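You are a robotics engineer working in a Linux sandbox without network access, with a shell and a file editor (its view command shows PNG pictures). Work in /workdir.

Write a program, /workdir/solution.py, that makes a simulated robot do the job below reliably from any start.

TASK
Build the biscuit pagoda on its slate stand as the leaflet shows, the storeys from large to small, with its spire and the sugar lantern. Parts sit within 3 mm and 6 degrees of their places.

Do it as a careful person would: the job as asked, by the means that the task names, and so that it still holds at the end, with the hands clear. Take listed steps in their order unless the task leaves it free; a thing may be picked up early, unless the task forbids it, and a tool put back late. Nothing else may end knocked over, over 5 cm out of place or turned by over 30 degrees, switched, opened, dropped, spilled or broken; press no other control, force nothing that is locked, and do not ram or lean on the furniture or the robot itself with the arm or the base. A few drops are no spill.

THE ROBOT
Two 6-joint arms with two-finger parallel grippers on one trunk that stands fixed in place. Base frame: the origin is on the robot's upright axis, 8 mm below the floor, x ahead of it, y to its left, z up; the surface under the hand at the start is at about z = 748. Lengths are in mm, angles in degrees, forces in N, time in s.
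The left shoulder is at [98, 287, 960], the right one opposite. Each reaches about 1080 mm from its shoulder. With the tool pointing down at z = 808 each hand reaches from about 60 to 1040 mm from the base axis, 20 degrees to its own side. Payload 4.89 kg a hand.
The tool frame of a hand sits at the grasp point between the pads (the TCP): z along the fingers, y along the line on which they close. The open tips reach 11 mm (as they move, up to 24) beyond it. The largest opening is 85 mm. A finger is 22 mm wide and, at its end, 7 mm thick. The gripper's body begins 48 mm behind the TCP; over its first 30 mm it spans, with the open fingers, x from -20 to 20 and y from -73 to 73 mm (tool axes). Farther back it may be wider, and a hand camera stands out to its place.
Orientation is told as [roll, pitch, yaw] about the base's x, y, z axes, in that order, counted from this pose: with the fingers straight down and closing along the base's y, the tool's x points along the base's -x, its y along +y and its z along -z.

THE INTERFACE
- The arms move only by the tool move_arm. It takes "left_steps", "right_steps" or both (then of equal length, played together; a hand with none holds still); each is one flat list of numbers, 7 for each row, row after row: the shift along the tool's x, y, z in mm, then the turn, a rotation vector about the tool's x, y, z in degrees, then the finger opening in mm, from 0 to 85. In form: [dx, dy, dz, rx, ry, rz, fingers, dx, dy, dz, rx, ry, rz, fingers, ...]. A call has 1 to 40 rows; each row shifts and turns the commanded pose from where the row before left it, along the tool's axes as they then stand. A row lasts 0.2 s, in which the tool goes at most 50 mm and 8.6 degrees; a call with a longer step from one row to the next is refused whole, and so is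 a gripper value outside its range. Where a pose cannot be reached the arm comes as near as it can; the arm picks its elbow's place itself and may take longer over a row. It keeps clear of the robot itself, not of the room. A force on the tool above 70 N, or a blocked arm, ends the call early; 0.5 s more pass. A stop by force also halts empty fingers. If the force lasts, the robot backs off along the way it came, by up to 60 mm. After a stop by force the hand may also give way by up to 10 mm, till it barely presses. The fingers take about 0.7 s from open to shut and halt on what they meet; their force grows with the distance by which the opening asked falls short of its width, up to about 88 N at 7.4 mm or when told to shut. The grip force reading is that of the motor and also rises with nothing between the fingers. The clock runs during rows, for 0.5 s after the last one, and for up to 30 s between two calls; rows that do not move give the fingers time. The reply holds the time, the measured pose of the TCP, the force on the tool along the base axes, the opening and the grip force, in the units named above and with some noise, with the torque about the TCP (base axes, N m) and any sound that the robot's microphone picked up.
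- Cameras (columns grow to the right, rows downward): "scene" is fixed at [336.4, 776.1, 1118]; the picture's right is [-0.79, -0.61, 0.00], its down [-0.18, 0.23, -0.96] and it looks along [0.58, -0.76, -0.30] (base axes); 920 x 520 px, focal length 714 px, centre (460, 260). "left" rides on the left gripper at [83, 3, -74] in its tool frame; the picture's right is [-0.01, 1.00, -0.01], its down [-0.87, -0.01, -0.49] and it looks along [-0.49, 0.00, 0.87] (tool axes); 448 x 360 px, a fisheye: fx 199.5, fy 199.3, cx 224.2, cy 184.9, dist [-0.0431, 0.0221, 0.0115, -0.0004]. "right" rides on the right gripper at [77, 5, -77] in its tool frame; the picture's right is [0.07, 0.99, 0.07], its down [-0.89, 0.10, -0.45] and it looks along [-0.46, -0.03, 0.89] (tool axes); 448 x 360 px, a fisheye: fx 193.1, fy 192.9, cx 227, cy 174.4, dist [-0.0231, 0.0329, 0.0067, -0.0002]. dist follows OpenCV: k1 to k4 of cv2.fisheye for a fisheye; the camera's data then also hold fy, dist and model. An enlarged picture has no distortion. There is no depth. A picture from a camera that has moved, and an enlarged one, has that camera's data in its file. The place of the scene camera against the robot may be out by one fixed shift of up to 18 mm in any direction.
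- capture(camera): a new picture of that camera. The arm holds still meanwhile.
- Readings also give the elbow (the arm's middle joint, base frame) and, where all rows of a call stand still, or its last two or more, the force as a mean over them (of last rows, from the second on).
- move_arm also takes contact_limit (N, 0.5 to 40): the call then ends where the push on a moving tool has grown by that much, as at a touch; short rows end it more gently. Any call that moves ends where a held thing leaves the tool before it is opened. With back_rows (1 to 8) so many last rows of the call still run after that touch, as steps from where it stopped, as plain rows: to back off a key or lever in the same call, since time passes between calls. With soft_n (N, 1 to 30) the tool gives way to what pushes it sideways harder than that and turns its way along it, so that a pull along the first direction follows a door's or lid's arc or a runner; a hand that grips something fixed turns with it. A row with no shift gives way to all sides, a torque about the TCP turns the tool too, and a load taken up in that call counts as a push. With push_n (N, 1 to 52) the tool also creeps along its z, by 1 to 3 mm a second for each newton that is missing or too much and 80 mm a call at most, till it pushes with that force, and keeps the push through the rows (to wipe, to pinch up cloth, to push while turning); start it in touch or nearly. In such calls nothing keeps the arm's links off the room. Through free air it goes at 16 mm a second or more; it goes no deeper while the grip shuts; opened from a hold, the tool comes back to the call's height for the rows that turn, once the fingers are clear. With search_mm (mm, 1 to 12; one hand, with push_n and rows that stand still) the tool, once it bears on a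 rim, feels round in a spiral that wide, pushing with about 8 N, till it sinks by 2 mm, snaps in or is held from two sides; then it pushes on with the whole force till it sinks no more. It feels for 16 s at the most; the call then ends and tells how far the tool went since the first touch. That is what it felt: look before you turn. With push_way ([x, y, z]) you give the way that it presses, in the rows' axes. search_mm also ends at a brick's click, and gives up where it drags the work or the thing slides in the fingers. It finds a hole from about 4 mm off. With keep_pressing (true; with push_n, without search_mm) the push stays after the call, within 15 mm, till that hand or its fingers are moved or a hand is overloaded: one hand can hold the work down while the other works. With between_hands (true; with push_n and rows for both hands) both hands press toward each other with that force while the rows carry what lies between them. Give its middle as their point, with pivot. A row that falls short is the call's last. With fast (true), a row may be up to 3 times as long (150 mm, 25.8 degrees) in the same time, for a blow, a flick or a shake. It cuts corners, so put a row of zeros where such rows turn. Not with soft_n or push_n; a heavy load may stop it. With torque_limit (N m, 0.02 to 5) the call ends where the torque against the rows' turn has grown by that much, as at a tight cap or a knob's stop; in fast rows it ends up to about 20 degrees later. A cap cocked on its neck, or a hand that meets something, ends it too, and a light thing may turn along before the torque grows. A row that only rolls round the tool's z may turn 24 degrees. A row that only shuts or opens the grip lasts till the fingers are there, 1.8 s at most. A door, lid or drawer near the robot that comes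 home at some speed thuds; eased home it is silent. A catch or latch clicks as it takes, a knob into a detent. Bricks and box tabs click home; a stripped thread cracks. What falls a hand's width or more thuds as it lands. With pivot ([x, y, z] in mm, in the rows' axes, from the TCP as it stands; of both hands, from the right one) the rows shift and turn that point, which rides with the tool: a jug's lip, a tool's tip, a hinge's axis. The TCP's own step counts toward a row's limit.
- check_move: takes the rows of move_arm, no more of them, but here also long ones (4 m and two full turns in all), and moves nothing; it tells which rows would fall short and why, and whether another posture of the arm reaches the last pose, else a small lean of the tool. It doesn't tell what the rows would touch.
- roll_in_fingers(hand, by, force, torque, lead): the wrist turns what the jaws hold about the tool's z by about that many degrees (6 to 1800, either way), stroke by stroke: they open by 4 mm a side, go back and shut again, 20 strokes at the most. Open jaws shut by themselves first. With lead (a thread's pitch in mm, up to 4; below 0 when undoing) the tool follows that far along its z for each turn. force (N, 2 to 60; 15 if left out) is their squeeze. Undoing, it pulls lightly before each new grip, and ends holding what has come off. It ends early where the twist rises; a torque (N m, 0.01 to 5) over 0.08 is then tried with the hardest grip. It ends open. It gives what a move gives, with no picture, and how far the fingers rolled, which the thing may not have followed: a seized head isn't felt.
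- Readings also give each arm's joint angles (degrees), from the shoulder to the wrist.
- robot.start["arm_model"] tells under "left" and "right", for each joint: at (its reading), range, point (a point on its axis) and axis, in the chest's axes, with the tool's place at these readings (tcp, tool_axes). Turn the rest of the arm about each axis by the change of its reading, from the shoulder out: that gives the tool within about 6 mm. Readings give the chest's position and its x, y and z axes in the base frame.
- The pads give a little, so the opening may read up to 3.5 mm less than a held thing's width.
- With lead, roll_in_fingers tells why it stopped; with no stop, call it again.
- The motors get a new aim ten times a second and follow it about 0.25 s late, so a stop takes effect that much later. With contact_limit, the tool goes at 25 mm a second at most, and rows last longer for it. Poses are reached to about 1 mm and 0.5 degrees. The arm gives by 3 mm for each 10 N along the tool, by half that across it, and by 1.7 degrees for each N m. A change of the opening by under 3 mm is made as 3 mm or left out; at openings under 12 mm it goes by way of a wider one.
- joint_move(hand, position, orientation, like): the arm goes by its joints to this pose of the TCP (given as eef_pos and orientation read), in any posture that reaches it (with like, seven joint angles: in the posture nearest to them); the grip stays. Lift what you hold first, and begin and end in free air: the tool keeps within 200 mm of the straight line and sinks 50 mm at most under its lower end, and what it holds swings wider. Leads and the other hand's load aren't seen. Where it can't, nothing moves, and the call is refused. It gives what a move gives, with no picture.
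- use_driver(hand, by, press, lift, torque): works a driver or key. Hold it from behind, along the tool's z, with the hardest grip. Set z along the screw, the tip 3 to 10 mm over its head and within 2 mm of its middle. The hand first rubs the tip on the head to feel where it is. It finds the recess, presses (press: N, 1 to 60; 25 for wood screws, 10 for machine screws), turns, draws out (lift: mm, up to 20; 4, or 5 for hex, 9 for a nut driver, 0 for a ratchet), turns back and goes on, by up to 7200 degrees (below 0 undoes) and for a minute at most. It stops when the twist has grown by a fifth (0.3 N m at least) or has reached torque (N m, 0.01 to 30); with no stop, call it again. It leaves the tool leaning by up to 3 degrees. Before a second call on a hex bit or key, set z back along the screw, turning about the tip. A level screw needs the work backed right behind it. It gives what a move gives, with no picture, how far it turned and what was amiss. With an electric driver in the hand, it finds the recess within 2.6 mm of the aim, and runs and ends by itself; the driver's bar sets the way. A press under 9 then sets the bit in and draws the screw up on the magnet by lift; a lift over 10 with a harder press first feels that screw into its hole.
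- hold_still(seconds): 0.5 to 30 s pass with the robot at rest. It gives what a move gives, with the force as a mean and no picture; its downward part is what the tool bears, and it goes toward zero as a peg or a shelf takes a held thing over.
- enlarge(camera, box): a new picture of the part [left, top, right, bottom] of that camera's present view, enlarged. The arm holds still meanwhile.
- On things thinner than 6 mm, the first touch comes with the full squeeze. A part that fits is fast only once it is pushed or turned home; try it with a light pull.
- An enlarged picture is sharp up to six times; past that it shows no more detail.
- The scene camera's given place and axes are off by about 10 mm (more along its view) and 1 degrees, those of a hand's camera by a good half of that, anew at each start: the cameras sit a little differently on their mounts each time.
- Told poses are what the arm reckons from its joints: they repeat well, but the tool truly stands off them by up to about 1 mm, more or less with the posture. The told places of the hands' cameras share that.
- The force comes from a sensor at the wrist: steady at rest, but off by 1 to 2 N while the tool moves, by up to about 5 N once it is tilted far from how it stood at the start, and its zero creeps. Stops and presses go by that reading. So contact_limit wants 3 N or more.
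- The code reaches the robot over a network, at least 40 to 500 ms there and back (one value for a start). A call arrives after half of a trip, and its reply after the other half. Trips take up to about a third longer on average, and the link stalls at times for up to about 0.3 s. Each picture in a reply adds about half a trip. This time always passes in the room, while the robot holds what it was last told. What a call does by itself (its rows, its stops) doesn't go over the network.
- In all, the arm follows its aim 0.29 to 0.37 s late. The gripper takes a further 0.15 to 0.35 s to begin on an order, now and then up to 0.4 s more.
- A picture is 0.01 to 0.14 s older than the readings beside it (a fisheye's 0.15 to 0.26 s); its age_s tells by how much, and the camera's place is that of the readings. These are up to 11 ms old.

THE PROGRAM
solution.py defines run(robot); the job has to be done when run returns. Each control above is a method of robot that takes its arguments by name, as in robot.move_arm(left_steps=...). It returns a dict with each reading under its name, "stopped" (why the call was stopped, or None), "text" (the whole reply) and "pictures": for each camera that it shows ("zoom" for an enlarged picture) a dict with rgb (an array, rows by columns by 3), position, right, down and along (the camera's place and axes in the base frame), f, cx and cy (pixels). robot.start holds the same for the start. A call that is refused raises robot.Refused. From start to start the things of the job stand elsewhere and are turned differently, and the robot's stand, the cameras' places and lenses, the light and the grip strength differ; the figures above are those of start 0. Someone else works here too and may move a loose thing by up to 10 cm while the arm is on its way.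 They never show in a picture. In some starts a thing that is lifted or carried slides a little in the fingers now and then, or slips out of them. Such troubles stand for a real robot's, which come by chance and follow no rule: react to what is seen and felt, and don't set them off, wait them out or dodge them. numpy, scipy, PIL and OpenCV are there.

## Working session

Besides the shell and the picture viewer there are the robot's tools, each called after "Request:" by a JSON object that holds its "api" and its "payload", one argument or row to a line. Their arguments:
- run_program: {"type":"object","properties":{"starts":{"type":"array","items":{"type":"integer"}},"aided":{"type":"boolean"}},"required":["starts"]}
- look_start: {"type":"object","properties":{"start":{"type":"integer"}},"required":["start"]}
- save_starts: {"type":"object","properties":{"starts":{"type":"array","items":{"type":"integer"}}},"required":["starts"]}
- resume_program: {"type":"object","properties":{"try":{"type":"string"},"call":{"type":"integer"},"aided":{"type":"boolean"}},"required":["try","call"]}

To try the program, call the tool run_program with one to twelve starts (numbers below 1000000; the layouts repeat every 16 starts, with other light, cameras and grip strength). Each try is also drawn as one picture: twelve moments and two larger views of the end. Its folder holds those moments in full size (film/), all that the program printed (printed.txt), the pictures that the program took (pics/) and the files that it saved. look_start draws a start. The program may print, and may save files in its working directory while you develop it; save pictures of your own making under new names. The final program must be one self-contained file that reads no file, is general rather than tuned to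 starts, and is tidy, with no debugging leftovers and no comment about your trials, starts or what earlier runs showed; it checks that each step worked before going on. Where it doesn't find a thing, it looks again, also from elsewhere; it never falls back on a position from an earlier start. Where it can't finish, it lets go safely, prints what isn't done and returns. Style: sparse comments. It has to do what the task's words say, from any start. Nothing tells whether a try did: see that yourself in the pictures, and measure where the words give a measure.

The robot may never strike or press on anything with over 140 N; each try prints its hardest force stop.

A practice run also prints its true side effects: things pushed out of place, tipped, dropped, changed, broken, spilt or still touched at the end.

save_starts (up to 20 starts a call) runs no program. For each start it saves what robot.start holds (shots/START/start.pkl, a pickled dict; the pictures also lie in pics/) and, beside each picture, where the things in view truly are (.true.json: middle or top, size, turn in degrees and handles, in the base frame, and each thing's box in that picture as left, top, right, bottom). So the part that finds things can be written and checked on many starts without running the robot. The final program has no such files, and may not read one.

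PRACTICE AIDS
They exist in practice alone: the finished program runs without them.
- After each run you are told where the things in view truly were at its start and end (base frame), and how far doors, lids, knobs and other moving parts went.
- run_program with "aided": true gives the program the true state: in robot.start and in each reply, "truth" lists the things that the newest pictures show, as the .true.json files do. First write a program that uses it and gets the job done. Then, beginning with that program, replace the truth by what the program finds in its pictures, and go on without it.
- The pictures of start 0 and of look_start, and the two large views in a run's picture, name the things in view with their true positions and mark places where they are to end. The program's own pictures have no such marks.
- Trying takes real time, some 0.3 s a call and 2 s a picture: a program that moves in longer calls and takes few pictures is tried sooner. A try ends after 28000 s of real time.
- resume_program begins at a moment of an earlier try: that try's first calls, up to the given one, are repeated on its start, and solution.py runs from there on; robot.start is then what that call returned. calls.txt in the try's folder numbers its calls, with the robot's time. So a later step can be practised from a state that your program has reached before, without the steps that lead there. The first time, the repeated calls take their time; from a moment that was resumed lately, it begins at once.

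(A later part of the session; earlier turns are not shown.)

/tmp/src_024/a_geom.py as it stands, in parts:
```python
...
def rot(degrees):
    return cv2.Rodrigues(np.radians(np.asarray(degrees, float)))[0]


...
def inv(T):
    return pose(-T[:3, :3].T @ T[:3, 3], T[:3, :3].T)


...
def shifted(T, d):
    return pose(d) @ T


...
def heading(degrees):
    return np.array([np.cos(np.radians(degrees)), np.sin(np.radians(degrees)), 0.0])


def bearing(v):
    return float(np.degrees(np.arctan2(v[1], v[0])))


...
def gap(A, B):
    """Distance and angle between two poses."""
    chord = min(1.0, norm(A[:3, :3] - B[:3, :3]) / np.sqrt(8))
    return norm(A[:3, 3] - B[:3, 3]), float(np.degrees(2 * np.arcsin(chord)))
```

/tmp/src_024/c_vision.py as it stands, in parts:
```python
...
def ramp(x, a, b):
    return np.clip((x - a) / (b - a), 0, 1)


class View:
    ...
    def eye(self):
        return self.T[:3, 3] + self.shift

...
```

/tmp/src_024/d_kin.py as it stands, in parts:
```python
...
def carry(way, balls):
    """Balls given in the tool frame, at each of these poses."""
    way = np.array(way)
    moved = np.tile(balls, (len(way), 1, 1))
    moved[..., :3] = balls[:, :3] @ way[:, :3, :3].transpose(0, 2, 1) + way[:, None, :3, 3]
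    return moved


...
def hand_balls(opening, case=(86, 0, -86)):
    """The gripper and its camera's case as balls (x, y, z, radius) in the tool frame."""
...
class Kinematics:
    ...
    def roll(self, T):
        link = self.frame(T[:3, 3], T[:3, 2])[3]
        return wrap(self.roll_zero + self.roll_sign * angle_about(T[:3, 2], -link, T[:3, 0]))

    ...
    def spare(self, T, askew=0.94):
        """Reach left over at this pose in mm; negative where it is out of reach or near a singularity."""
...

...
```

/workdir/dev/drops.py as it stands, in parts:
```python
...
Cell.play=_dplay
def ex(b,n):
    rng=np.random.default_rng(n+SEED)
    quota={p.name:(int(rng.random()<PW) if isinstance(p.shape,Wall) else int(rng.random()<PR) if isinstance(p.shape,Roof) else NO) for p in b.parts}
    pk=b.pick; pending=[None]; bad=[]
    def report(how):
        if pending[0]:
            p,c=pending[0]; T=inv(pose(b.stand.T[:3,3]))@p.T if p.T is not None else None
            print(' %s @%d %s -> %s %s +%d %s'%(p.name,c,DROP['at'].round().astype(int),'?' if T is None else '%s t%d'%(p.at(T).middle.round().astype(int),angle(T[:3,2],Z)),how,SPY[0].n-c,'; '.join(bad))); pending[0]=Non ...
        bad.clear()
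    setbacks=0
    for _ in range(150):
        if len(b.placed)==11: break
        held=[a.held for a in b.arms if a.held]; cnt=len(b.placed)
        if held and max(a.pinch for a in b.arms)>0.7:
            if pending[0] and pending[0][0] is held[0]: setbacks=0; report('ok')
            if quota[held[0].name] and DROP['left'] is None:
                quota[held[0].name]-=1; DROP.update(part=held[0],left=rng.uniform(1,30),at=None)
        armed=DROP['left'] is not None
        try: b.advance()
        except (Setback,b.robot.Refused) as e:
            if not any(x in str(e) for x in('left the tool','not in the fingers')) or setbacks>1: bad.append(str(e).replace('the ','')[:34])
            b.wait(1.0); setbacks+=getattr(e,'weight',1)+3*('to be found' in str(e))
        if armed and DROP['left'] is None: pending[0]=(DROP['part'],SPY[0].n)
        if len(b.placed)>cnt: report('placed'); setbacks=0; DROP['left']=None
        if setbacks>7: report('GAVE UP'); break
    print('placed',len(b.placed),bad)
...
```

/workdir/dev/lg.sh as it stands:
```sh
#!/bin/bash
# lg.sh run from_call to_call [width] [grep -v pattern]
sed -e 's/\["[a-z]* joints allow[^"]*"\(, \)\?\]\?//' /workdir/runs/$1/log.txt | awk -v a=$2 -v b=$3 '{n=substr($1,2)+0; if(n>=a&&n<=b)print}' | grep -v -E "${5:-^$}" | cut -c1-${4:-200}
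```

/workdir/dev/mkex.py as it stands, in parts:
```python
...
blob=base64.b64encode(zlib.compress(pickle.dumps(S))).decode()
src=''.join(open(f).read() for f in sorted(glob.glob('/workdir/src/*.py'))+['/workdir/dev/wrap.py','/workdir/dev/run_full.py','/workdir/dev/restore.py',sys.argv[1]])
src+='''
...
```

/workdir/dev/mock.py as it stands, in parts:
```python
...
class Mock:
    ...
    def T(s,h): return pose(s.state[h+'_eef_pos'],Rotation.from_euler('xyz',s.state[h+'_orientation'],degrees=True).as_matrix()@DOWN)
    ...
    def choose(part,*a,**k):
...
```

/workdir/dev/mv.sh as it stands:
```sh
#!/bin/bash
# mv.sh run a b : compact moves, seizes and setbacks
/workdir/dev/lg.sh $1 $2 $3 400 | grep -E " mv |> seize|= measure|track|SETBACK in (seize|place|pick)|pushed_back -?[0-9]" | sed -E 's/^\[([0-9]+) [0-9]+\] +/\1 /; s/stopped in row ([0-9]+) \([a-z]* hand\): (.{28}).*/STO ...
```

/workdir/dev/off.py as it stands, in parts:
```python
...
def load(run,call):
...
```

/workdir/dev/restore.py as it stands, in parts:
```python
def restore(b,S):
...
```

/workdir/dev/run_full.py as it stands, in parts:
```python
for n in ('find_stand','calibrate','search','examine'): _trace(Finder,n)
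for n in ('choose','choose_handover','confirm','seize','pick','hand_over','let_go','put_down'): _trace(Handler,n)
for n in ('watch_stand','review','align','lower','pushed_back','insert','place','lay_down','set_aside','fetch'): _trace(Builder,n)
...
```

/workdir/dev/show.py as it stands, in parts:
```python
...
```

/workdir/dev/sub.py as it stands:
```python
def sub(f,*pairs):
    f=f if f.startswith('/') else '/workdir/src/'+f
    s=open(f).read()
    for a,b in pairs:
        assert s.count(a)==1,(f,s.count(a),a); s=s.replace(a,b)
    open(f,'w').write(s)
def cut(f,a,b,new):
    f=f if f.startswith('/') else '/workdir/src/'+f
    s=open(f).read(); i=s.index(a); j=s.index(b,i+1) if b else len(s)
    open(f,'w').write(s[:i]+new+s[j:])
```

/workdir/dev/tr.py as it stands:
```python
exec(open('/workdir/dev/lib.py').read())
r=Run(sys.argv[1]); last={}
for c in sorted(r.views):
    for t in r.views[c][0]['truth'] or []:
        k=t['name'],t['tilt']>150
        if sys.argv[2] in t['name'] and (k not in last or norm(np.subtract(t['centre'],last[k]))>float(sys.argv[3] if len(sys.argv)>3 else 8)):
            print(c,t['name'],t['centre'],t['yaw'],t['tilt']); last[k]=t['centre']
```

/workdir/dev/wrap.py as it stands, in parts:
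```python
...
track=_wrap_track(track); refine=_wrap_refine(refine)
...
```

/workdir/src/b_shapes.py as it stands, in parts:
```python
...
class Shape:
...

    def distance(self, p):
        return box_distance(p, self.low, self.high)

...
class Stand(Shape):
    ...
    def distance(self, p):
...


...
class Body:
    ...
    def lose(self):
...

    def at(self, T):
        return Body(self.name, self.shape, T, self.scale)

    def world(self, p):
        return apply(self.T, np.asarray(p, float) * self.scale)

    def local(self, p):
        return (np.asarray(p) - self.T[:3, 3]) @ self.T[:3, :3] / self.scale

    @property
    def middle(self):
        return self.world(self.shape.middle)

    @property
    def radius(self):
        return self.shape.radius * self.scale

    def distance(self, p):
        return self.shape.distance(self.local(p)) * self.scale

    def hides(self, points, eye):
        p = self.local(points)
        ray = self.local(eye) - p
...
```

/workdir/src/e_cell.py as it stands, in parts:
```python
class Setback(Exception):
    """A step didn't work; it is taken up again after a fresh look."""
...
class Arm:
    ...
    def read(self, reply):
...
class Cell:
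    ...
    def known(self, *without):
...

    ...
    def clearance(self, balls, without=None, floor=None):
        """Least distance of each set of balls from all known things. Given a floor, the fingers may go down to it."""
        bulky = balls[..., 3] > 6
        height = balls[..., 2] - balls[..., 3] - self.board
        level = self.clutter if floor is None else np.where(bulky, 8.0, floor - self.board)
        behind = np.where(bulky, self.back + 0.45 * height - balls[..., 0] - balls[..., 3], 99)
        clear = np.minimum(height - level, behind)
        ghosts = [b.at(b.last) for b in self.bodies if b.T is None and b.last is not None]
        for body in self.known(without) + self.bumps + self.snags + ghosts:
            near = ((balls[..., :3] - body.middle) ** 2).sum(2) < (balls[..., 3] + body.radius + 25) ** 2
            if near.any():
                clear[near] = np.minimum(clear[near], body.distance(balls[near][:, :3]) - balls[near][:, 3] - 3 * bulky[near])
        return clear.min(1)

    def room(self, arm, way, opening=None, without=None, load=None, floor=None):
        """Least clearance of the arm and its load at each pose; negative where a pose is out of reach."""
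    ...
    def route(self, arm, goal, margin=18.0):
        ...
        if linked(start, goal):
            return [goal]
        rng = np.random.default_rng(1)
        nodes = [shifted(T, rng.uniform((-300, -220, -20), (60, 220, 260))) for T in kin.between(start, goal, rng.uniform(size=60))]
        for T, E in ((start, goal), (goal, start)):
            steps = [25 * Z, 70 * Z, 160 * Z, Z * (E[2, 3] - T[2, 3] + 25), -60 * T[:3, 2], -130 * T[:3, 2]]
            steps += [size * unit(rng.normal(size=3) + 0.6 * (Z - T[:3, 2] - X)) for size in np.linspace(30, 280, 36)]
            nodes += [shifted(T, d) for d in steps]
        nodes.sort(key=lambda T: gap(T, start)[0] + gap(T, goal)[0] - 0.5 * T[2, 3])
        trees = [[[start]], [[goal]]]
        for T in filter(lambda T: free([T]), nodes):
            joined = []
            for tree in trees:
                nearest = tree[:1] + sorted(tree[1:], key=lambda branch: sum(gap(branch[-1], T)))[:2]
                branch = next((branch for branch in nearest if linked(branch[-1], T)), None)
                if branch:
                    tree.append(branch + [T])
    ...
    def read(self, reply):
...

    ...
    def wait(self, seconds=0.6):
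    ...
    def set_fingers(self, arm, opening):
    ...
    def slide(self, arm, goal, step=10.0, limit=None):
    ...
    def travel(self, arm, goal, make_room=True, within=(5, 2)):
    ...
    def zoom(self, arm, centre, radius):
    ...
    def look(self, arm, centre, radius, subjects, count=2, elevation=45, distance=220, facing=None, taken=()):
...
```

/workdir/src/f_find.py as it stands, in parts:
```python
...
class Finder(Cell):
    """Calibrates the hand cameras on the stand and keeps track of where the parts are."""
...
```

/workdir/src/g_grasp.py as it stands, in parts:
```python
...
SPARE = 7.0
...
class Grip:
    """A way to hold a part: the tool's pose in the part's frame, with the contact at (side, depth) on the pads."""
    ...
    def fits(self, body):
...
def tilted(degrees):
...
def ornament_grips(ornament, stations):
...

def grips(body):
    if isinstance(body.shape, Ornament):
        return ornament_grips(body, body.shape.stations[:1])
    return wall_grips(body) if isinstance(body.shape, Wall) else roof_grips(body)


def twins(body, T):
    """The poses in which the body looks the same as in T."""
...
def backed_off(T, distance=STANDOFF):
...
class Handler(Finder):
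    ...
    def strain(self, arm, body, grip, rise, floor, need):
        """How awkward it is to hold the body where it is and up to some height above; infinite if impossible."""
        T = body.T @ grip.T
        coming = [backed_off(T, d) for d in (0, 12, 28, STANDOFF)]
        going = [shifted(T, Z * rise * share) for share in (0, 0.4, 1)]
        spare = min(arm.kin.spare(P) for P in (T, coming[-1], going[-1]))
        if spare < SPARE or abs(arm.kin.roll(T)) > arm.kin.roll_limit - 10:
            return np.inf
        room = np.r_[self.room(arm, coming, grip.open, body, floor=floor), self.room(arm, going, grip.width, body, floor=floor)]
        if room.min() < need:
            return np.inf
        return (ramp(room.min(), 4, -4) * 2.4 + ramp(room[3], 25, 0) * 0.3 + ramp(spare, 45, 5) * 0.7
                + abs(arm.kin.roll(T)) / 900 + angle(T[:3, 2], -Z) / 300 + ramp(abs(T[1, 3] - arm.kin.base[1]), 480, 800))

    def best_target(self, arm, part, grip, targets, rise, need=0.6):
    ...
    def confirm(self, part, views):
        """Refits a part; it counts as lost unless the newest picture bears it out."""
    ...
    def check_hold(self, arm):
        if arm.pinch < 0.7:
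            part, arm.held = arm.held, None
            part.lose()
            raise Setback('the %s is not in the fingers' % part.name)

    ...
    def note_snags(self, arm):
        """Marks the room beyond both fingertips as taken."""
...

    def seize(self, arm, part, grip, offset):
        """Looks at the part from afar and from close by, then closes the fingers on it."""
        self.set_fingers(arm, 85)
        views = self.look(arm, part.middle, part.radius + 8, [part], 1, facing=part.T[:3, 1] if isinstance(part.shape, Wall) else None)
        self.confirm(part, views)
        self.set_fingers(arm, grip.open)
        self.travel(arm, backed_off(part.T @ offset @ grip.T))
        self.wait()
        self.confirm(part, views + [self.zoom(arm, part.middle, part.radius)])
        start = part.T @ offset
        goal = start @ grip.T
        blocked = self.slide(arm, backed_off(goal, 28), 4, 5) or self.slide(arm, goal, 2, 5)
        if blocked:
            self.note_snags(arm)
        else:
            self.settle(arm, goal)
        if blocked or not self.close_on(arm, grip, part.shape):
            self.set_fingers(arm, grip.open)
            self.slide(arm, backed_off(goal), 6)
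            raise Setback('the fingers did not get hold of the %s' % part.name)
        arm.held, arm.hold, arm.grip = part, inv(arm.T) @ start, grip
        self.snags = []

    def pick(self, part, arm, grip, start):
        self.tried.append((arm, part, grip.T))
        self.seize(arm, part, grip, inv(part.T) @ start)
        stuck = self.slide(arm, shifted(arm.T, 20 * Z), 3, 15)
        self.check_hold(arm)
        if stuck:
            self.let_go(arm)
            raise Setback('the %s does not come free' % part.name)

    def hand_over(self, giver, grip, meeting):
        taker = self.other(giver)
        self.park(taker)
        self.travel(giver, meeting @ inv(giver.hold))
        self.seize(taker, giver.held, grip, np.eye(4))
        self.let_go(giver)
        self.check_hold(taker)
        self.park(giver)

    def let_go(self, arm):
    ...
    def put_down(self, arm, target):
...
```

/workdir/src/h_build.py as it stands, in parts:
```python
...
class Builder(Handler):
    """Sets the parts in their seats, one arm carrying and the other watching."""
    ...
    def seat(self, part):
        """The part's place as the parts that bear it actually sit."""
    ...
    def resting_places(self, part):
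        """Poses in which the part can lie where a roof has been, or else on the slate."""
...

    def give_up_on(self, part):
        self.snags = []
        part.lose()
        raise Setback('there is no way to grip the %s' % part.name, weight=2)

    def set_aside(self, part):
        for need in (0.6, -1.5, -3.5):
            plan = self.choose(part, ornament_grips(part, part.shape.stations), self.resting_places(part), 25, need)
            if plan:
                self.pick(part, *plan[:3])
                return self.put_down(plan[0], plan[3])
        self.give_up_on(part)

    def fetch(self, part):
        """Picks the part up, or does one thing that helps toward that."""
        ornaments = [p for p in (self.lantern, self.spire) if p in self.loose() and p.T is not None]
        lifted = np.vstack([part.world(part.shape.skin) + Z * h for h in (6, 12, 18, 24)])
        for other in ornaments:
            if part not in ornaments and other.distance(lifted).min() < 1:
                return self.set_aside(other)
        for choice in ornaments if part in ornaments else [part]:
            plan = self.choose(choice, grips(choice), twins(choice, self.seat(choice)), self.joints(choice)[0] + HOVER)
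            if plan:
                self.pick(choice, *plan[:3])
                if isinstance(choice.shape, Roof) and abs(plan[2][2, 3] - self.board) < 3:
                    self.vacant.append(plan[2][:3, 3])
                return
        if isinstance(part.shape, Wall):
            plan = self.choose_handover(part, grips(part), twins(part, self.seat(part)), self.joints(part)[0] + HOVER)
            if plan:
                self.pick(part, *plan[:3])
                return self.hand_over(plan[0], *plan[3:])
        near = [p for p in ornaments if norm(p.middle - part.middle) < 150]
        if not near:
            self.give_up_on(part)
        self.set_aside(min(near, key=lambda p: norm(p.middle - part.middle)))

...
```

```bash
cd /workdir && dev/mv.sh 028_start34 38 56 170; python dev/tr.py 028_start34 "large wall" 3 | head; echo; grep -n "STATE\|SETBACK in\|> search\|> examine\|> review\|> fetch\|> place" runs/028_start22/log.txt | awk -F'[][]' '{split($2,a," "); if (a[1]>=1020) print}' | cut -c1-130 | head -40
```

```text
38 mv l 3 [881.2,88.6,817.8] [-0.6,-0.1,-16.5] F [0.3,0.3,0.0] w 5.9 6.5 6.6 
39 mv l 3 [881.2,88.6,817.7] [-0.6,-0.1,-16.5] F [0.3,0.5,0.0] w 5.9 6.5 6.6 
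40 mv l 3 [881.3,87.7,817.6] [-0.6,-0.1,-16.5] F [0.1,0.9,0.0] w 5.9 6.5 6.5 
41 mv l 3 [881.7,88.5,817.6] [-0.6,-0.1,-16.5] F [0.1,0.6,-0.1] w 5.9 6.5 6.5 
42 mv l 3 [881.8,88.6,817.7] [-0.6,-0.1,-16.5] F [0.1,0.6,-0.1] w 5.9 6.5 7.2 
43 mv l 3 [881.0,88.3,817.8] [-0.6,-0.1,-16.5] F [0.4,0.3,-0.3] w 5.9 6.5 7.1 
44 mv l 5 [880.8,88.3,814.9] [-0.6,-0.1,-16.5] F [0.0,0.3,0.2] w 15.5 15.3 0.0 
46 mv l 3 [880.8,88.3,815.0] [-0.6,-0.1,-16.5] F [0.4,0.3,0.2] w 5.9 6.5 0.1 
47 !! SETBACK in place the large wall,slot up is not in the fingers
49 mv r 17 [574.4,-243.5,1067.7] [0.1,-48.2,55.1] F [0.6,0.5,0.3] w 85.0 85.3 0.1 
50 mv l 8 [827.7,110.7,910.9] [0.4,-33.1,-22.0] F [0.1,0.2,0.7] w 5.9 6.5 0.7 
53 mv l 15 [845.0,42.9,910.5] [-0.2,-32.7,52.9] F [0.8,1.1,-0.4] w 5.9 6.5 0.0 
56 mv l 22 [576.7,391.7,1070.2] [0.5,-48.0,-55.4] F [-0.8,0.1,1.7] w 5.9 6.5 0.2 
4 large wall biscuit [934.0, 183.0, 780.0] 156.0 180
4 large wall biscuit [897.0, 394.0, 780.0] 156.0 0
16 large wall biscuit [897.0, 395.0, 800.0] 156.0 0
21 large wall biscuit [882.0, 88.0, 807.0] 164.0 0
25 large wall biscuit [882.0, 87.0, 798.0] 164.0 0
52 large wall biscuit [842.0, 105.0, 889.0] 158.0 33
55 large wall biscuit [854.0, 55.0, 889.0] -127.0 32
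59 large wall biscuit [588.0, 375.0, 1053.0] 125.0 48

1313:[1026 2016] !! SETBACK in align the spire is not in the fingers
1314:[1026 2016] !! SETBACK in place the spire is not in the fingers
1315:[1027 2019] STATE
1316:[1027 2019] > search spire
1317:[1027 2019] > examine [788.36 156.76 993.17] (spire)
1345:[1079 2120] > examine [1070.    -40.    759.83] (spire)
1359:[1089 2147] STATE
1360:[1089 2147] > fetch sugar lantern
1399:[1106 2196] STATE
1400:[1106 2196] > fetch sugar lantern
1442:[1126 2242] STATE
1443:[1126 2242] > fetch sugar lantern
1487:[1148 2301] STATE
1488:[1148 2301] > fetch sugar lantern
1512:[1160 2330] STATE
1513:[1160 2330] > place right
1571:[1208 2426] STATE
1572:[1208 2426] > fetch spire
1582:[1208 2426] !! SETBACK in set_aside there is no way to grip the spire
1583:[1208 2426] !! SETBACK in fetch there is no way to grip the spire
1584:[1209 2446] STATE
1585:[1209 2446] > search spire
1586:[1209 2446] > examine [1058.93  -57.55  756.12] (spire)
1600:[1219 2469] STATE
1601:[1219 2469] > fetch spire
1611:[1219 2469] !! SETBACK in set_aside there is no way to grip the spire
1612:[1219 2469] !! SETBACK in fetch there is no way to grip the spire
1613:[1220 2489] STATE
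1614:[1220 2489] > search spire
1615:[1220 2489] > examine [1058.81  -57.59  756.15] (spire)
1628:[1229 2508] STATE
1629:[1229 2508] > fetch spire
1639:[1229 2508] !! SETBACK in set_aside there is no way to grip the spire
1640:[1229 2508] !! SETBACK in fetch there is no way to grip the spire
1641:[1230 2528] STATE
1642:[1230 2528] > search spire
1643:[1230 2528] > examine [1058.89  -57.54  756.03] (spire)
1656:[1239 2547] STATE
1657:[1239 2547] > fetch spire
1667:[1239 2547] !! SETBACK in set_aside there is no way to grip the spire
```

```bash
cd /workdir && for d in runs/02[34]_* runs/01[5-9]_* runs/02[0-2]_*; do [ -f $d/log.txt ] && grep -q "> place" $d/log.txt && echo "$(basename $d) carries $(grep -c '> place' $d/log.txt): $(grep 'Setback' $d/printed.txt | grep -o 'the [a-z, ]* is not in the f\|no longer' | tr '\n' ';')"; done; python - <<'E'
import json,glob
for n in range(16):
    seen={}
    for f in glob.glob('/workdir/shots/%d/pics/*.true.json'%n):
        for t in json.load(open(f))['things']: seen[t['name']]=t
    g=lambda k:seen.get(k,{})
    kit=('biscuit','roof','spire','lantern','stand','holder','prep board','leaflet')
    print(n,'leaf',g('leaflet').get('middle'),g('leaflet').get('size'),g('leaflet').get('turn'),g('leaflet').get('tilt'),'board',g('white prep board').get('middle'),g('white prep board').get('size'),[(k[:14],t.get('middle')) for k,t in seen.items() if not any(x in k for x in kit) and t.get('middle') and t['middle'][2]>700 and t['middle'][0]<1400 and abs(t['middle'][1])<900])
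E
```

```text
023_start0 carries 8: 
023_start10 carries 12: 
023_start12 carries 13: the spire is not in the f;
023_start13 carries 11: 
023_start3 carries 3: no longer;no longer;no longer;
023_start7 carries 17: 
024_start17 carries 12: the spire is not in the f;the spire is not in the f;
024_start20 carries 12: the spire is not in the f;
024_start22 carries 11: 
024_start3 carries 11: 
024_start32 carries 12: the middle roof is not in the f;
024_start34 carries 11: 
024_start39 carries 11: no longer;the sugar lantern is not in the f;
024_start46 carries 11: no longer;
024_start72 carries 11: 
015_start0 carries 2: the large wall, slot down is not in the f;
015_start10 carries 9: 
0 leaf None None None None board None None []
1 leaf None None None None board None [840.0, 338.0, 11.0] []
2 leaf None None None None board None None []
3 leaf None None None None board None [867.0, 338.0, 11.0] []
4 leaf None None None None board None None []
5 leaf None None None None board None [895.0, 340.0, 12.0] []
6 leaf None None None None board None [842.0, 325.0, 12.0] []
7 leaf None None None None board None None []
8 leaf None None None None board None [855.0, 344.0, 12.0] []
9 leaf None None None None board None [900.0, 348.0, 12.0] []
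10 leaf None None None None board None [854.0, 329.0, 11.0] []
11 leaf None None None None board None None []
12 leaf None None None None board None None []
13 leaf None None None None board None [845.0, 342.0, 12.0] []
14 leaf None None None None board None None []
15 leaf None None None None board None None []
```

```bash
cd /workdir && dev/mv.sh 028_start32 940 1004 190 | grep "seize r\|seize l\|STOP\|track" | cut -c1-140| head -16; python dev/show.py 028_start32 $(dev/mv.sh 028_start32 940 1004 190 | grep track | sed -n 2p | sed -E 's/.* R([0-9]+) .*/\1/') raw
```

```text
947 > seize left spire Grip([-18.92 0. 25.85] [-0. 90. 0.] w18.9 c1.23) [0. 0. 0.] [0. 0. 17.91]
950 R120 track spire [950] q 1.02 [653.34 115.82 761.34] [-108.3 71.11 168.33] moved 2.10 1.55
954 R121 track spire [950,954] q 0.91 [655.03 115.42 759.14] [-107.71 71.2 169.21] moved 2.80 0.38
956 mv l 14 5 [658.1,86.8,783.5] [0.1,5.8,-83.7] F [-0.9,0.2,1.0] w 28.9 28.4 0.0 STOP13 the force on the tool change
958 > seize left spire Grip([-19.07 0. 47.12] [-0. 90. 0.] w13.0 c1.23) [0. 0. 0.] [0. 0. 14.49]
962 R122 track spire [962] q 0.98 [652.3 115.26 762.2 ] [-115.18 74.11 162.05] moved 4.10 1.12
966 R123 track spire [962,966] q 0.86 [654.96 115.05 759.46] [-113.44 74.28 163.46] moved 3.82 0.57
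968 mv l 14 5 [660.2,65.1,783.8] [0.4,6.3,-84.1] F [-0.9,0.8,1.0] w 23.0 23.2 0.1 STOP12 the force on the tool change
980 > seize left spire Grip([18.92 0. 25.85] [0. -90. 0.] w18.9 c1.23) [0. 0. 0.] [0. 0. -164.97]
984 R124 track spire [984] q 1.03 [653.62 115.65 760.55] [-110.55 73.95 165.77] moved 1.95 0.56
988 R125 track spire [984,988] q 0.95 [654.91 115.44 759.43] [-115.48 73.46 161.74] moved 1.73 1.62
990 mv l 15 5 [658.5,86.4,783.7] [0.2,-7.1,96.3] F [-0.9,0.3,0.4] w 28.9 29.1 0.0 STOP13 the force on the tool change
992 > seize right spire Grip([19.07 0. 47.12] [0. -90. 0.] w13.0 c1.23) [0. 0. 0.] [0. 0. -162.33]
996 R126 track spire [996] q 1.01 [653.14 113.32 761.65] [-106.65 71.51 169.52] moved 3.55 2.04
1000 R127 track spire [996,1000] q 0.97 [654.79 115.2 759.62] [-111.32 71.11 165.95] moved 3.22 1.77
1002 mv r 15 5 [661.3,65.0,784.2] [-0.1,-6.8,96.2] F [-1.8,0.8,0.9] w 23.0 23.2 0.1 STOP12 the force on the tool change
121 [('spire', ['0.68/120', '0.81/121'], '0.93')]
```

View /tmp/a.png

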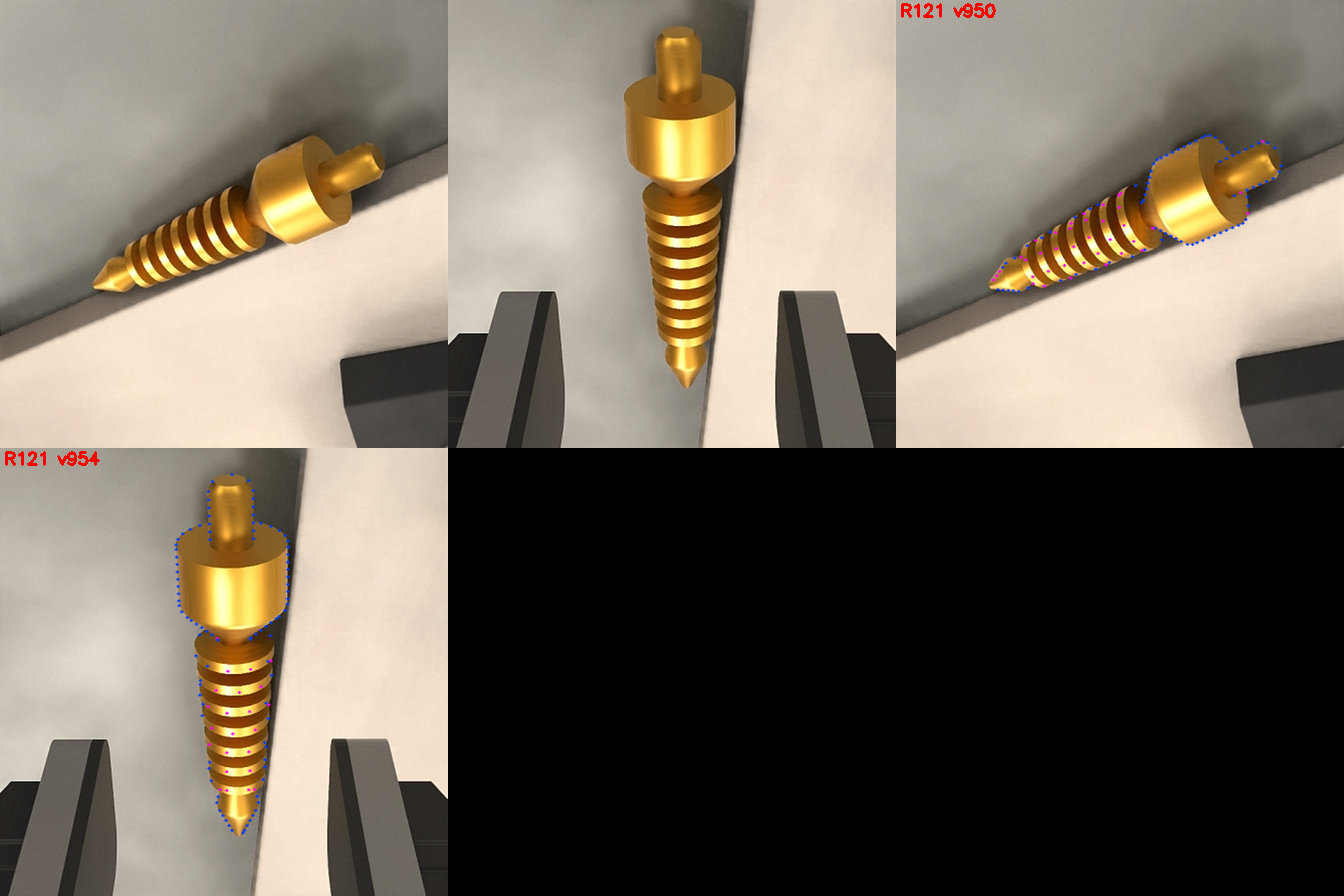

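```bash
cd /workdir && cat > dev/st.py <<'E'
# load(run, call) -> Builder on a mock robot in the state saved at that call
import sys
_argv=sys.argv; sys.argv=sys.argv[:1]
exec(open('/workdir/dev/mock.py').read()); exec(open('/workdir/dev/restore.py').read()); sys.argv=_argv
def load(run,call):
    D=pickle.load(open('/workdir/runs/%s/states.pkl'%run,'rb')); c=max(k for k in D['states'] if k<=call)
    b=Builder(Mock(D['start'])); restore(b,D['states'][c]); return b
E
cat > /tmp/t.py <<'E'
exec(open('/workdir/dev/st.py').read())
for c in (1089,1106,1126,1148):
    b=load('028_start22',c); p=b.lantern; print(c,p.middle.round(),p.T[:3,2].round(2),b.seat(p)[:3,3].round(),b.stand.T[:3,3].round())
b=load('028_start22',1219); p=b.spire; print(p.middle,p.T[:3,2],b.back)
for back in (b.back,1085,1200):
    b.back=back; t=time.time()
    pl=b.choose(p,grips(p),twins(p,b.seat(p)),26); print(back,pl and (pl[0].side,(pl[2]@pl[1].T)[:3,2]),time.time()-t)
    for need in (0.6,-1.5,-3.5):
        pl=b.choose(p,ornament_grips(p,p.shape.stations),b.resting_places(p),25,need); print('  ',need,pl and (pl[0].side,(pl[2]@pl[1].T)[:3,2]),time.time()-t)
        if pl: break
E
python /tmp/t.py
```

```text
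1089 [792.  38. 774.] [0.14 0.98 0.12] [852.  75. 764.] [789. 156. 783.]
1106 [ 914. -257.  774.] [ 1.   -0.    0.05] [852.  75. 764.] [789. 156. 783.]
1126 [ 915. -258.  773.] [0.86 0.5  0.05] [852.  75. 764.] [789. 156. 783.]
1148 [756. -83. 773.] [-0.5  -0.87  0.05] [852.  75. 764.] [789. 156. 783.]
[1058.81  -57.59  756.15] [-0.62 -0.78 -0.11] 1024.7217776251828
1024.7217776251828 None 1.7750391960144043
   0.6 None 7.140391111373901
   -1.5 None 12.526021003723145
   -3.5 None 17.696879148483276
1085 None 1.6696021556854248
   0.6 None 6.828774690628052
   -1.5 None 12.259667873382568
   -3.5 ('right', array([ 0.56,  0.55, -0.62])) 17.730960607528687
1200 None 1.7029824256896973
   0.6 None 7.308270215988159
   -1.5 None 12.703973770141602
   -3.5 ('right', array([ 0.56,  0.55, -0.62])) 18.150350093841553
```

```bash
cd /workdir && cat > /tmp/t.py <<'E'
exec(open('/workdir/dev/st.py').read())
b=load('028_start22',1219); p=b.spire; b.back=1200
floor=p.world(p.shape.skin)[:,2].min(); print(floor,b.board)
for arm in b.arms:
  print(arm.kin.base,np.hypot(*(p.world((0,0,21))-arm.kin.base)[:2]))
  for tilt in (-90,-75,-60,-45,-30,30,45,60,75,90):
    g=Grip(Z*21*p.scale,tilted(tilt),20*p.scale,0,0,5,2.5)
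    o=[]
    for T in twins(p,p.T):
        P=T@g.T
        if P[2,2]<-0.3 and abs(P[2,1])<0.3:
            o.append('%d:%d/%.0f'%(np.degrees(P[2,1]),arm.kin.spare(P),b.clearance(carry([P],hand_balls(g.open,arm.case)),p,floor)[0]))
    print(arm.side,tilt,g.fits(p),' '.join(o))
E
python /tmp/t.py
```

```text
748.1867603407753 759.830852210733
[ 60.27 419.98 960.1 ] 1110.9592852302196
left -90 True 0:-180/4 3:-163/3 7:-145/1 11:-129/0 15:-113/-1 -15:-255/-1 -11:-236/0 -7:-217/1 -3:-199/3
left -75 True 0:-168/1 3:-151/0 7:-135/-1 11:-119/-2 15:-105/-3 -15:-239/-3 -11:-221/-2 -7:-203/-1 -3:-185/0
left -60 True 0:-160/-0 3:-146/-2 7:-132/-3 11:-120/-4 15:-107/-5 -15:-223/-5 -11:-206/-4 -7:-190/-3 -3:-175/-2
left -45 True 0:-159/-2 3:-149/-3 7:-139/-4 11:-130/-5 15:-122/-6 -15:-207/-6 -11:-194/-5 -7:-182/-4 -3:-170/-3
left -30 True 0:-167/-31 3:-162/-31 7:-157/-31 11:-153/-31 15:-150/-31 -15:-195/-31 -11:-187/-31 -7:-180/-31 -3:-173/-31
left 30 True 15:-195/-73 11:-187/-74 7:-180/-75 3:-173/-75 0:-167/-76 -3:-162/-76 -7:-157/-76 -11:-153/-76 -15:-150/-76
left 45 True 15:-207/-39 11:-194/-39 7:-182/-39 3:-170/-39 0:-159/-40 -3:-149/-40 -7:-139/-40 -11:-130/-41 -15:-122/-41
left 60 True 15:-223/-5 11:-206/-4 7:-190/-3 3:-175/-3 0:-160/-3 -3:-146/-4 -7:-132/-4 -11:-120/-5 -15:-107/-7
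left 75 True 15:-239/-3 11:-221/-2 7:-203/-1 3:-185/0 0:-168/1 -3:-151/0 -7:-135/-1 -11:-119/-2 -15:-105/-3
left 90 True 15:-255/-1 11:-236/0 7:-217/1 3:-199/3 0:-180/4 -3:-163/3 -7:-145/1 -11:-129/0 -15:-113/-1
[  59.93 -420.02  960.1 ] 1077.7658988801627
right -90 True 0:-129/4 3:-120/3 7:-111/1 11:-103/0 15:-95/-1 -15:-171/-1 -11:-160/0 -7:-149/1 -3:-139/3
right -75 True 0:-75/1 3:-67/0 7:-59/-1 11:-52/-2 15:-45/-3 -15:-114/-3 -11:-103/-2 -7:-94/-1 -3:-84/0
right -60 True 0:-34/-0 3:-28/-2 7:-21/-3 11:-16/-4 15:-11/-5 -15:-66/-5 -11:-57/-4 -7:-49/-3 -3:-42/-2
right -45 True 0:-13/-2 3:-8/-3 7:-4/-4 11:0/-5 15:3/-6 -15:-36/-6 -11:-30/-5 -7:-24/-4 -3:-18/-3
right -30 True 0:-19/-31 3:-16/-31 7:-13/-31 11:-10/-31 15:-8/-31 -15:-36/-31 -11:-31/-31 -7:-27/-31 -3:-23/-31
right 30 True 15:-36/-71 11:-31/-72 7:-27/-73 3:-23/-73 0:-19/-74 -3:-16/-74 -7:-13/-74 -11:-10/-74 -15:-8/-74
right 45 True 15:-36/-36 11:-30/-36 7:-24/-37 3:-18/-37 0:-13/-37 -3:-8/-38 -7:-4/-38 -11:0/-39 -15:3/-39
right 60 True 15:-66/-5 11:-57/-4 7:-49/-3 3:-42/-2 0:-34/-1 -3:-28/-2 -7:-21/-3 -11:-16/-4 -15:-11/-5
right 75 True 15:-114/-3 11:-103/-2 7:-94/-1 3:-84/0 0:-75/1 -3:-67/0 -7:-59/-1 -11:-52/-2 -15:-45/-3
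right 90 True 15:-171/-1 11:-160/0 7:-149/1 3:-139/3 0:-129/4 -3:-120/3 -7:-111/1 -11:-103/0 -15:-95/-1
```

```bash
cd /workdir && python - <<'E'
exec(open('dev/sub.py').read())
sub('e_cell.py',
 ("gap(T, goal)[0] - 0.5 * T[2, 3])","gap(T, goal)[0] + (0.5 if load else -0.5) * T[2, 3])"),
 ("        behind = np.where(bulky, self.back + 0.45 * height","        back = max(self.back, without.middle[0] + 25) if without else self.back\n        behind = np.where(bulky, back + 0.45 * height"))
sub('g_grasp.py',
 ('''def grips(body):''','''def cages(ornament):
    """Ways to straddle a lying ornament loosely, if need be askew or only by its top."""
    z, radius = np.array(ornament.shape.stations[0]) * ornament.scale
    for lean, flip, skew, depth in itertools.product((0, -25, 25, -45, 45), (1, -1), (0, -20, 20, -40, 40), (2, 3.5 - radius)):
        cost = abs(lean) / 90 + abs(skew) / 40 + (depth < 0)
        yield Grip(Z * z, rot(X * skew) @ tilted(90 * flip + lean), 2 * radius + 8 + 0.7 * abs(skew), cost, depth=depth, play=0)


def grips(body):'''),
 ('''        if arm.pinch < 0.7:
            part, arm.held = arm.held, None
            part.lose()
            raise''','''        """A grip may read no force and still hold, so the picture has the last word."""
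        if arm.pinch > 0.7:
            return
        self.wait()
        part, seen = arm.held, arm.held.at(arm.held.T)
        quality = track([self.zoom(arm, part.middle, part.radius)], seen, (1, 1, 1, 2, 2, 2), self.known())
        if quality < 0.55 or gap(seen.T, part.T)[0] > 3:
            arm.held = None
            part.lose()
            self.let_go(arm)
            raise'''))
cut('g_grasp.py','    def seize(self','            self.note_snags(arm)','''    def reach(self, arm, part, grip, start):
        """Looks at the part from afar and from close by, then puts the fingers round it; gives its pose and what blocked them."""
        offset = inv(part.T) @ start
        self.set_fingers(arm, 85)
        views = self.look(arm, part.middle, part.radius + 8, [part], 1, facing=part.T[:3, 1] if isinstance(part.shape, Wall) else None)
        self.confirm(part, views)
        self.set_fingers(arm, grip.open)
        self.travel(arm, backed_off(part.T @ offset @ grip.T))
        self.wait()
        self.confirm(part, views + [self.zoom(arm, part.middle, part.radius)])
        goal = part.T @ offset @ grip.T
        return part.T @ offset, self.slide(arm, backed_off(goal, 28), 4, 5) or self.slide(arm, goal, 2, 5)

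    def seize(self, arm, part, grip, start):
        start, blocked = self.reach(arm, part, grip, start)
        goal = start @ grip.T
        if blocked:
''')
sub('g_grasp.py',
 ("self.seize(arm, part, grip, inv(part.T) @ start)","self.seize(arm, part, grip, start)"),
 ("self.seize(taker, giver.held, grip, np.eye(4))","self.seize(taker, giver.held, grip, giver.held.T)"),
 ("    def hand_over(self",'''    def herd(self, part):
        """Turns a lying ornament between the open fingers and rolls it away from what it lies against."""
        self.snags = []
        options = [(*self.best_target(arm, part, g, twins(part, part.T), 0, -1), arm, g) for g in cages(part) if g.fits(part) for arm in self.arms]
        strain, start, arm, grip = min(options, key=lambda o: o[0] + o[3].cost)
        if np.isinf(strain):
            return
        if not self.reach(arm, part, grip, start)[1]:
            self.slide(arm, shifted(arm.T, -4 * Z), 1, limit=4)
        self.set_fingers(arm, 2 * part.shape.high[0] * part.scale + 8)
        here = part.world(Z * part.shape.stations[0][0])
        across = 25 * heading(bearing(arm.T[:3, 1]))
        for way in sorted((across, -across), key=lambda way: -min(b.distance(here + way) for b in self.known(part) + self.bumps)):
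            if not self.slide(arm, shifted(arm.T, way), 1.5, limit=4):
                break
        self.wait(1.0)
        self.slide(arm, shifted(arm.T, 30 * Z), 3, limit=6)

    def hand_over(self'''))
cut('h_build.py','    def give_up_on(self','    def fetch(self','''    def dislodge(self, part):
        if isinstance(part.shape, Ornament) and abs(part.T[2, 2]) < 0.6:
            self.herd(part)
        self.snags = []
        part.lose()
        raise Setback('there was no way to grip the %s' % part.name)

    def set_aside(self, part):
        """Lays an ornament down in the open, by choice with its head toward the robot, where it is easy to take."""
        places = self.resting_places(part)
        for need, targets in itertools.product((0.6, -1.5, -3.5), ([T for T in places if T[0, 2] < -0.4], places)):
            plan = self.choose(part, ornament_grips(part, part.shape.stations), targets, 25, need)
            if plan:
                self.pick(part, *plan[:3])
                return self.put_down(plan[0], plan[3])
        self.dislodge(part)

''')
sub('h_build.py',
 ("            self.give_up_on(part)\n","            self.dislodge(part)\n"),
 ("        lifted = np.vstack(","        if self.snags and self.tried[-1][1] in ornaments and abs(self.tried[-1][1].T[2, 2]) < 0.6:\n            self.dislodge(self.tried[-1][1])\n        lifted = np.vstack("))
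sub('/workdir/dev/run_full.py',("'seize','pick'","'seize','herd','pick'"))
E
cat > /tmp/t.py <<'E'
exec(open('/workdir/dev/st.py').read())
for r,c in (('028_start22',1219),('028_start32',947)):
    b=load(r,c); p=b.spire; rc=b.reach
    b.reach=lambda a,p,g,s:(print(a.side,(s@g.T).round(2),g.width,g.cost),rc(a,p,g,s))[1]
    t=time.time(); b.herd(p); print(time.time()-t,[a.T[:3,3] for a in b.arms])
E
python /tmp/t.py
```

```text
right [[   0.27    0.75    0.6  1052.1 ]
 [   0.58   -0.63    0.52  -59.04]
 [   0.77    0.21   -0.61  776.18]
 [   0.      0.      0.      1.  ]] 27.327293307903737 1.5Traceback (most recent call last):
  File "/tmp/t.py", line 5, in <module>
    t=time.time(); b.herd(p); print(time.time()-t,[a.T[:3,3] for a in b.arms])
                   ~~~~~~^^^
  File "/workdir/src/g_grasp.py", line 284, in herd
    if not self.slide(arm, shifted(arm.T, way), 1.5, limit=4):
           ~~~~~~~~~~^^^^^^^^^^^^^^^^^^^^^^^^^^^^^^^^^^^^^^^^
  File "/workdir/src/e_cell.py", line 178, in slide
    raise Setback('the %s arm is at the end of its range' % arm.side)
Setback: the right arm is at the end of its range
```

```bash
cd /workdir && python - <<'E'
exec(open('dev/sub.py').read())
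cut('g_grasp.py','    def herd(self','    def hand_over(self','''    def herd(self, part):
        """Turns a lying ornament between the open fingers and rolls it away from what it lies against."""
        options = []
        for grip, arm in itertools.product(filter(lambda g: g.fits(part), cages(part)), self.arms):
            level = min(twins(part, part.T), key=lambda T: abs((T @ grip.T)[2, 1]) + 2 * ((T @ grip.T)[2, 2] > 0))
            options.append((grip.cost + self.best_target(arm, part, grip, [level], 0, -1)[0], arm, grip, level))
        strain, arm, grip, start = min(options, key=lambda o: o[0])
        if np.isinf(strain):
            return
        width = 2 * part.shape.high[0] * part.scale
        if not self.reach(arm, part, grip, start)[1]:
            self.slide(arm, shifted(arm.T, -width * Z), 1.5, limit=4)
        self.set_fingers(arm, width + 8)
        here = part.world(Z * part.shape.stations[0][0])
        ways = [way for way in np.outer((30, -30), heading(bearing(arm.T[:3, 1]))) if arm.kin.spare(shifted(arm.T, way)) > 3]
        for way in sorted(ways, key=lambda way: -min(b.distance(here + way) for b in self.known(part) + self.bumps)):
            if not self.slide(arm, shifted(arm.T, way), 1.5, limit=4):
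                break
        self.wait(1.0)
        self.slide(arm, backed_off(shifted(arm.T, 20 * Z), 25), 3, limit=6)

''')
sub('h_build.py',("""        if isinstance(part.shape, Ornament) and abs(part.T[2, 2]) < 0.6:
            self.herd(part)
        self.snags = []
""","""        self.snags = []
        if part.rolls:
            self.herd(part)
"""),
("        if self.snags and self.tried[-1][1] in ornaments and abs(self.tried[-1][1].T[2, 2]) < 0.6:\n","        if self.snags and self.tried[-1][1].rolls:\n"))
sub('b_shapes.py',("    def distance(self, p):\n        return self.shape.distance(self.local(p))","""    @property
    def rolls(self):
        return isinstance(self.shape, Ornament) and self.T is not None and abs(self.T[2, 2]) < 0.6

    def distance(self, p):
        return self.shape.distance(self.local(p))"""))
s=open('dev/drops.py').read()
s=s.replace("def ex(b,n):\n","""_sv=Finder.survey
def _survey(s,arm,attempt):
    if attempt==2: raise Setback('two surveys found nothing',weight=9)
    return _sv(s,arm,attempt)
Finder.survey=_survey
def ex(b,n):
""").replace("if len(b.placed)>cnt: report('placed');","if len(b.placed)>cnt: pending[0] and pending[0][0] in b.placed and report('placed');")
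open('dev/drops.py','w').write(s)
E
python /tmp/t.py
```

```text
0.2296619415283203 [array([ 555.9,  339.3, 1056.8]), array([ 545.9 , -123.46, 1084.83])]
left [[ -0.11   0.99  -0.01 657.26]
 [  0.99   0.11   0.12  93.18]
 [  0.13   0.    -0.99 778.66]
 [  0.     0.     0.     1.  ]] 26.90530334847008 0.0
0.665722131729126 [array([627.8 ,  86.7 , 804.56]), array([ 582.45, -245.83, 1077.45])]
```

```bash
cd /workdir && cat > /tmp/t2.py <<'E'
exec(open('/workdir/dev/st.py').read())
b=load('028_start22',1219); p=b.spire; arm=b.arms[1]; floor=p.world(p.shape.skin)[:,2].min()
for g,k in zip(cages(p),itertools.product((0, -25, 25, -45, 45), (1, -1), (0, -20, 20, -40, 40), (2, -6))):
    T=min(twins(p,p.T),key=lambda T: abs((T @ g.T)[2, 1]) + 2 * ((T @ g.T)[2, 2] > 0)); P=T@g.T
    if arm.kin.spare(P)>-15: print(k,g.fits(p),P[:3,2].round(2),'%.2f'%P[2,1],'%.0f'%arm.kin.spare(P),'%.1f'%b.clearance(carry([P],hand_balls(g.open,arm.case)),p,floor)[0])
E
python /tmp/t2.py
```

```text
(-45, 1, 0, 2) True [ 0.49  0.61 -0.63] 0.00 -12 -35.7
(-45, 1, 0, -6) True [ 0.49  0.61 -0.63] 0.00 -6 -30.6
(-45, 1, -20, 2) True [ 0.69  0.4  -0.61] -0.03 8 -39.2
(-45, 1, -20, -6) True [ 0.69  0.4  -0.61] -0.03 15 -34.2
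(-45, 1, -40, 2) True [ 0.77  0.17 -0.61] 0.02 4 -40.6
(-45, 1, -40, -6) True [ 0.77  0.17 -0.61] 0.02 11 -35.6
(45, -1, 0, 2) True [ 0.49  0.61 -0.63] 0.00 -12 0.1
(45, -1, 0, -6) True [ 0.49  0.61 -0.63] 0.00 -6 5.2
(45, -1, 20, 2) True [ 0.69  0.4  -0.61] 0.03 8 -0.8
(45, -1, 20, -6) True [ 0.69  0.4  -0.61] 0.03 15 4.2
```

```bash
cd /workdir && cat >> /tmp/t2.py <<'E'
    if k==(45,-1,20,-6): print(arm.kin.roll(P),[b.room(arm,[backed_off(P,d)],g.open,p,floor=floor) for d in (0,12,28,50)],[arm.kin.spare(backed_off(P,d)) for d in (0,50)],b.best_target(arm,p,g,[T],0,-1)[0])
E
python /tmp/t2.py | tail -1
```

```text
164.90525676472038 [array([4.23]), array([11.57]), array([21.35]), array([34.8])] [15.263191198669233, 58.2456496284932] inf
```

```bash
cd /workdir && python - <<'E'
exec(open('dev/sub.py').read())
sub('g_grasp.py',("""            level = min(twins(part, part.T), key=lambda T: abs((T @ grip.T)[2, 1]) + 2 * ((T @ grip.T)[2, 2] > 0))
            options.append((grip.cost + self.best_target(arm, part, grip, [level], 0, -1)[0], arm, grip, level))
        strain, arm, grip, start = min(options, key=lambda o: o[0])
""","""            level = sorted(twins(part, part.T), key=lambda T: abs((T @ grip.T)[2, 1]))[:10]
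            options.append((*self.best_target(arm, part, grip, level, 0, -1), arm, grip))
        strain, start, arm, grip = min(options, key=lambda o: o[0] + o[3].cost)
"""))
E
python /tmp/t.py
```

```text
0.24101710319519043 [array([ 555.9,  339.3, 1056.8]), array([ 545.9 , -123.46, 1084.83])]
left [[ -0.11   0.99  -0.01 657.26]
 [  0.99   0.11   0.12  93.18]
 [  0.13   0.    -0.99 778.66]
 [  0.     0.     0.     1.  ]] 26.90530334847008 0.0
1.8198792934417725 [array([627.8 ,  86.7 , 804.56]), array([ 582.45, -245.83, 1077.45])]
```

```bash
cd /workdir && cat >> /tmp/t2.py <<'E'
    if k==(45,-1,20,-6): print(arm.kin.roll_limit, b.room(arm,[P],g.width,p,floor=floor), b.strain(arm,p.at(T),g,0,floor,-1), b.robot.start['arm_model']['right']['range'])
E
python /tmp/t2.py | tail -1
```

```text
171.0 [4.23] inf [[-170.0, 170.0], [-95.0, 112.0], [0.0, 0.0], [2.0, 164.0], [-66.0, 273.0], [-170.0, 170.0], [-175.0, 175.0]]
```

```bash
cd /workdir && python - <<'E'
exec(open('dev/sub.py').read())
sub('g_grasp.py',("        if spare < SPARE or abs(arm.kin.roll(T)) > arm.kin.roll_limit - 10:\n","        roll = abs(arm.kin.roll(T))\n        if spare < SPARE or roll > arm.kin.roll_limit - 3:\n"),
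("""        return (ramp(room.min(), 4, -4) * 2.4 + ramp(room[3], 25, 0) * 0.3 + ramp(spare, 45, 5) * 0.7
                + abs(arm.kin.roll(T)) / 900 + angle""","""        return (ramp(room.min(), 4, -4) * 2.4 + ramp(room[3], 25, 0) * 0.3 + ramp(spare, 45, 5) * 0.7 + ramp(roll, 155, 168) * 2
                + roll / 900 + angle"""))
E
python /tmp/t.py; python dev/mkresume.py 028_start32 947; grep -n "STATE" runs/028_start32/log.txt | tail -12 | tr '\n' ' '; sed -n 945,949p runs/028_start32/calls.txt
```

```text
right [[   0.51    0.52    0.69 1050.53]
 [   0.34   -0.85    0.4   -54.84]
 [   0.79    0.03   -0.61  775.35]
 [   0.      0.      0.      1.  ]] 41.32729330790374 2.0
0.3960425853729248 [array([ 575.09,  387.3 , 1084.06]), array([1048.97,  -90.39,  791.31])]
left [[ -0.11   0.99  -0.01 657.26]
 [  0.99   0.11   0.12  93.18]
 [  0.13   0.    -0.99 778.66]
 [  0.     0.     0.     1.  ]] 26.90530334847008 0.0
2.0636026859283447 [array([627.8 ,  86.7 , 804.56]), array([ 582.45, -245.83, 1077.45])]
resume at 947
1142:[848 1366] STATE 1158:[858 1397] STATE 1166:[864 1407] STATE 1195:[880 1442] STATE 1203:[884 1451] STATE 1204:[885 1453] STATE 1248:[947 1562] STATE 1271:[958 1588] STATE 1301:[970 1638] STATE 1314:[971 1670] STATE 1329:[980 1688] STATE 1353:[992 1718] STATE 945 1560.9 s move_arm
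946 1562.1 s hold_still
947 1562.2 s enlarge
948 1570.8 s move_arm
949 1572.0 s hold_still
```

Request:
{"api": "resume_program", "payload": {
  "try": "028_start32",
  "call": 947,
  "aided": true
}}

```text
start 32: the program ran to its end; ended at 1780 s after 113 calls; force stops 0; side effects: none; picture: runs/029_start32/film.png
truly, at the start (base frame, mm): slate pagoda stand middle [799.0, 161.0, 771.0], turned -105.0 degrees; large wall biscuit middle [745.0, 346.0, 793.0], turned 76.0 degrees; large chocolate roof middle [908.0, -77.0, 772.0], turned 176.0 degrees; large wall biscuit middle [950.0, 421.0, 793.0], turned 76.0 degrees; middle wall biscuit middle [863.0, 443.0, 793.0], turned 76.0 degrees; small wall biscuit middle [775.0, 465.0, 793.0], turned 76.0 degrees; middle chocolate roof middle [888.0, -216.0, 772.0], turned 169.0 degrees; small wall biscuit middle [833.0, 324.0, 793.0], turned 76.0 degrees; small chocolate roof middle [732.0, -56.0, 772.0], turned 36.0 degrees; middle wall biscuit middle [920.0, 302.0, 793.0], turned 76.0 degrees; gilded chocolate spire middle [652.0, -166.0, 785.0], turned 119.0 degrees; sugar lantern middle [821.0, -284.0, 791.0], turned -80.0 degrees; ornament holder middle [756.0, -200.0, 767.0], turned -90.0 degrees
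truly, at the end (base frame, mm): slate pagoda stand middle [799.0, 161.0, 771.0], turned -105.0 degrees; large wall biscuit middle [805.0, 184.0, 802.0], turned -15.0 degrees; large chocolate roof middle [805.0, 184.0, 834.0], turned 165.0 degrees; large wall biscuit middle [805.0, 185.0, 802.0], turned 75.0 degrees; middle wall biscuit middle [805.0, 184.0, 866.0], turned -15.0 degrees; small wall biscuit middle [805.0, 184.0, 931.0], turned 75.0 degrees; middle chocolate roof middle [805.0, 184.0, 899.0], turned -105.0 degrees; small wall biscuit middle [805.0, 184.0, 931.0], turned 165.0 degrees; small chocolate roof middle [804.0, 184.0, 963.0], turned 75.0 degrees; middle wall biscuit middle [805.0, 184.0, 866.0], turned 75.0 degrees; gilded chocolate spire middle [804.0, 184.0, 1001.0], turned -60.0 degrees; sugar lantern middle [749.0, 101.0, 795.0], turned -39.0 degrees; ornament holder middle [756.0, -200.0, 767.0], turned -90.0 degrees; biscuit holder middle [848.0, 383.0, 766.0], turned -104.0 degrees
Setback: the fingers did not get hold of the spire.
Setback: there was no way to grip the spire.
The pagoda is built, with its spire and lantern.
calls 1060 clock 1780.1 cpu 19
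```

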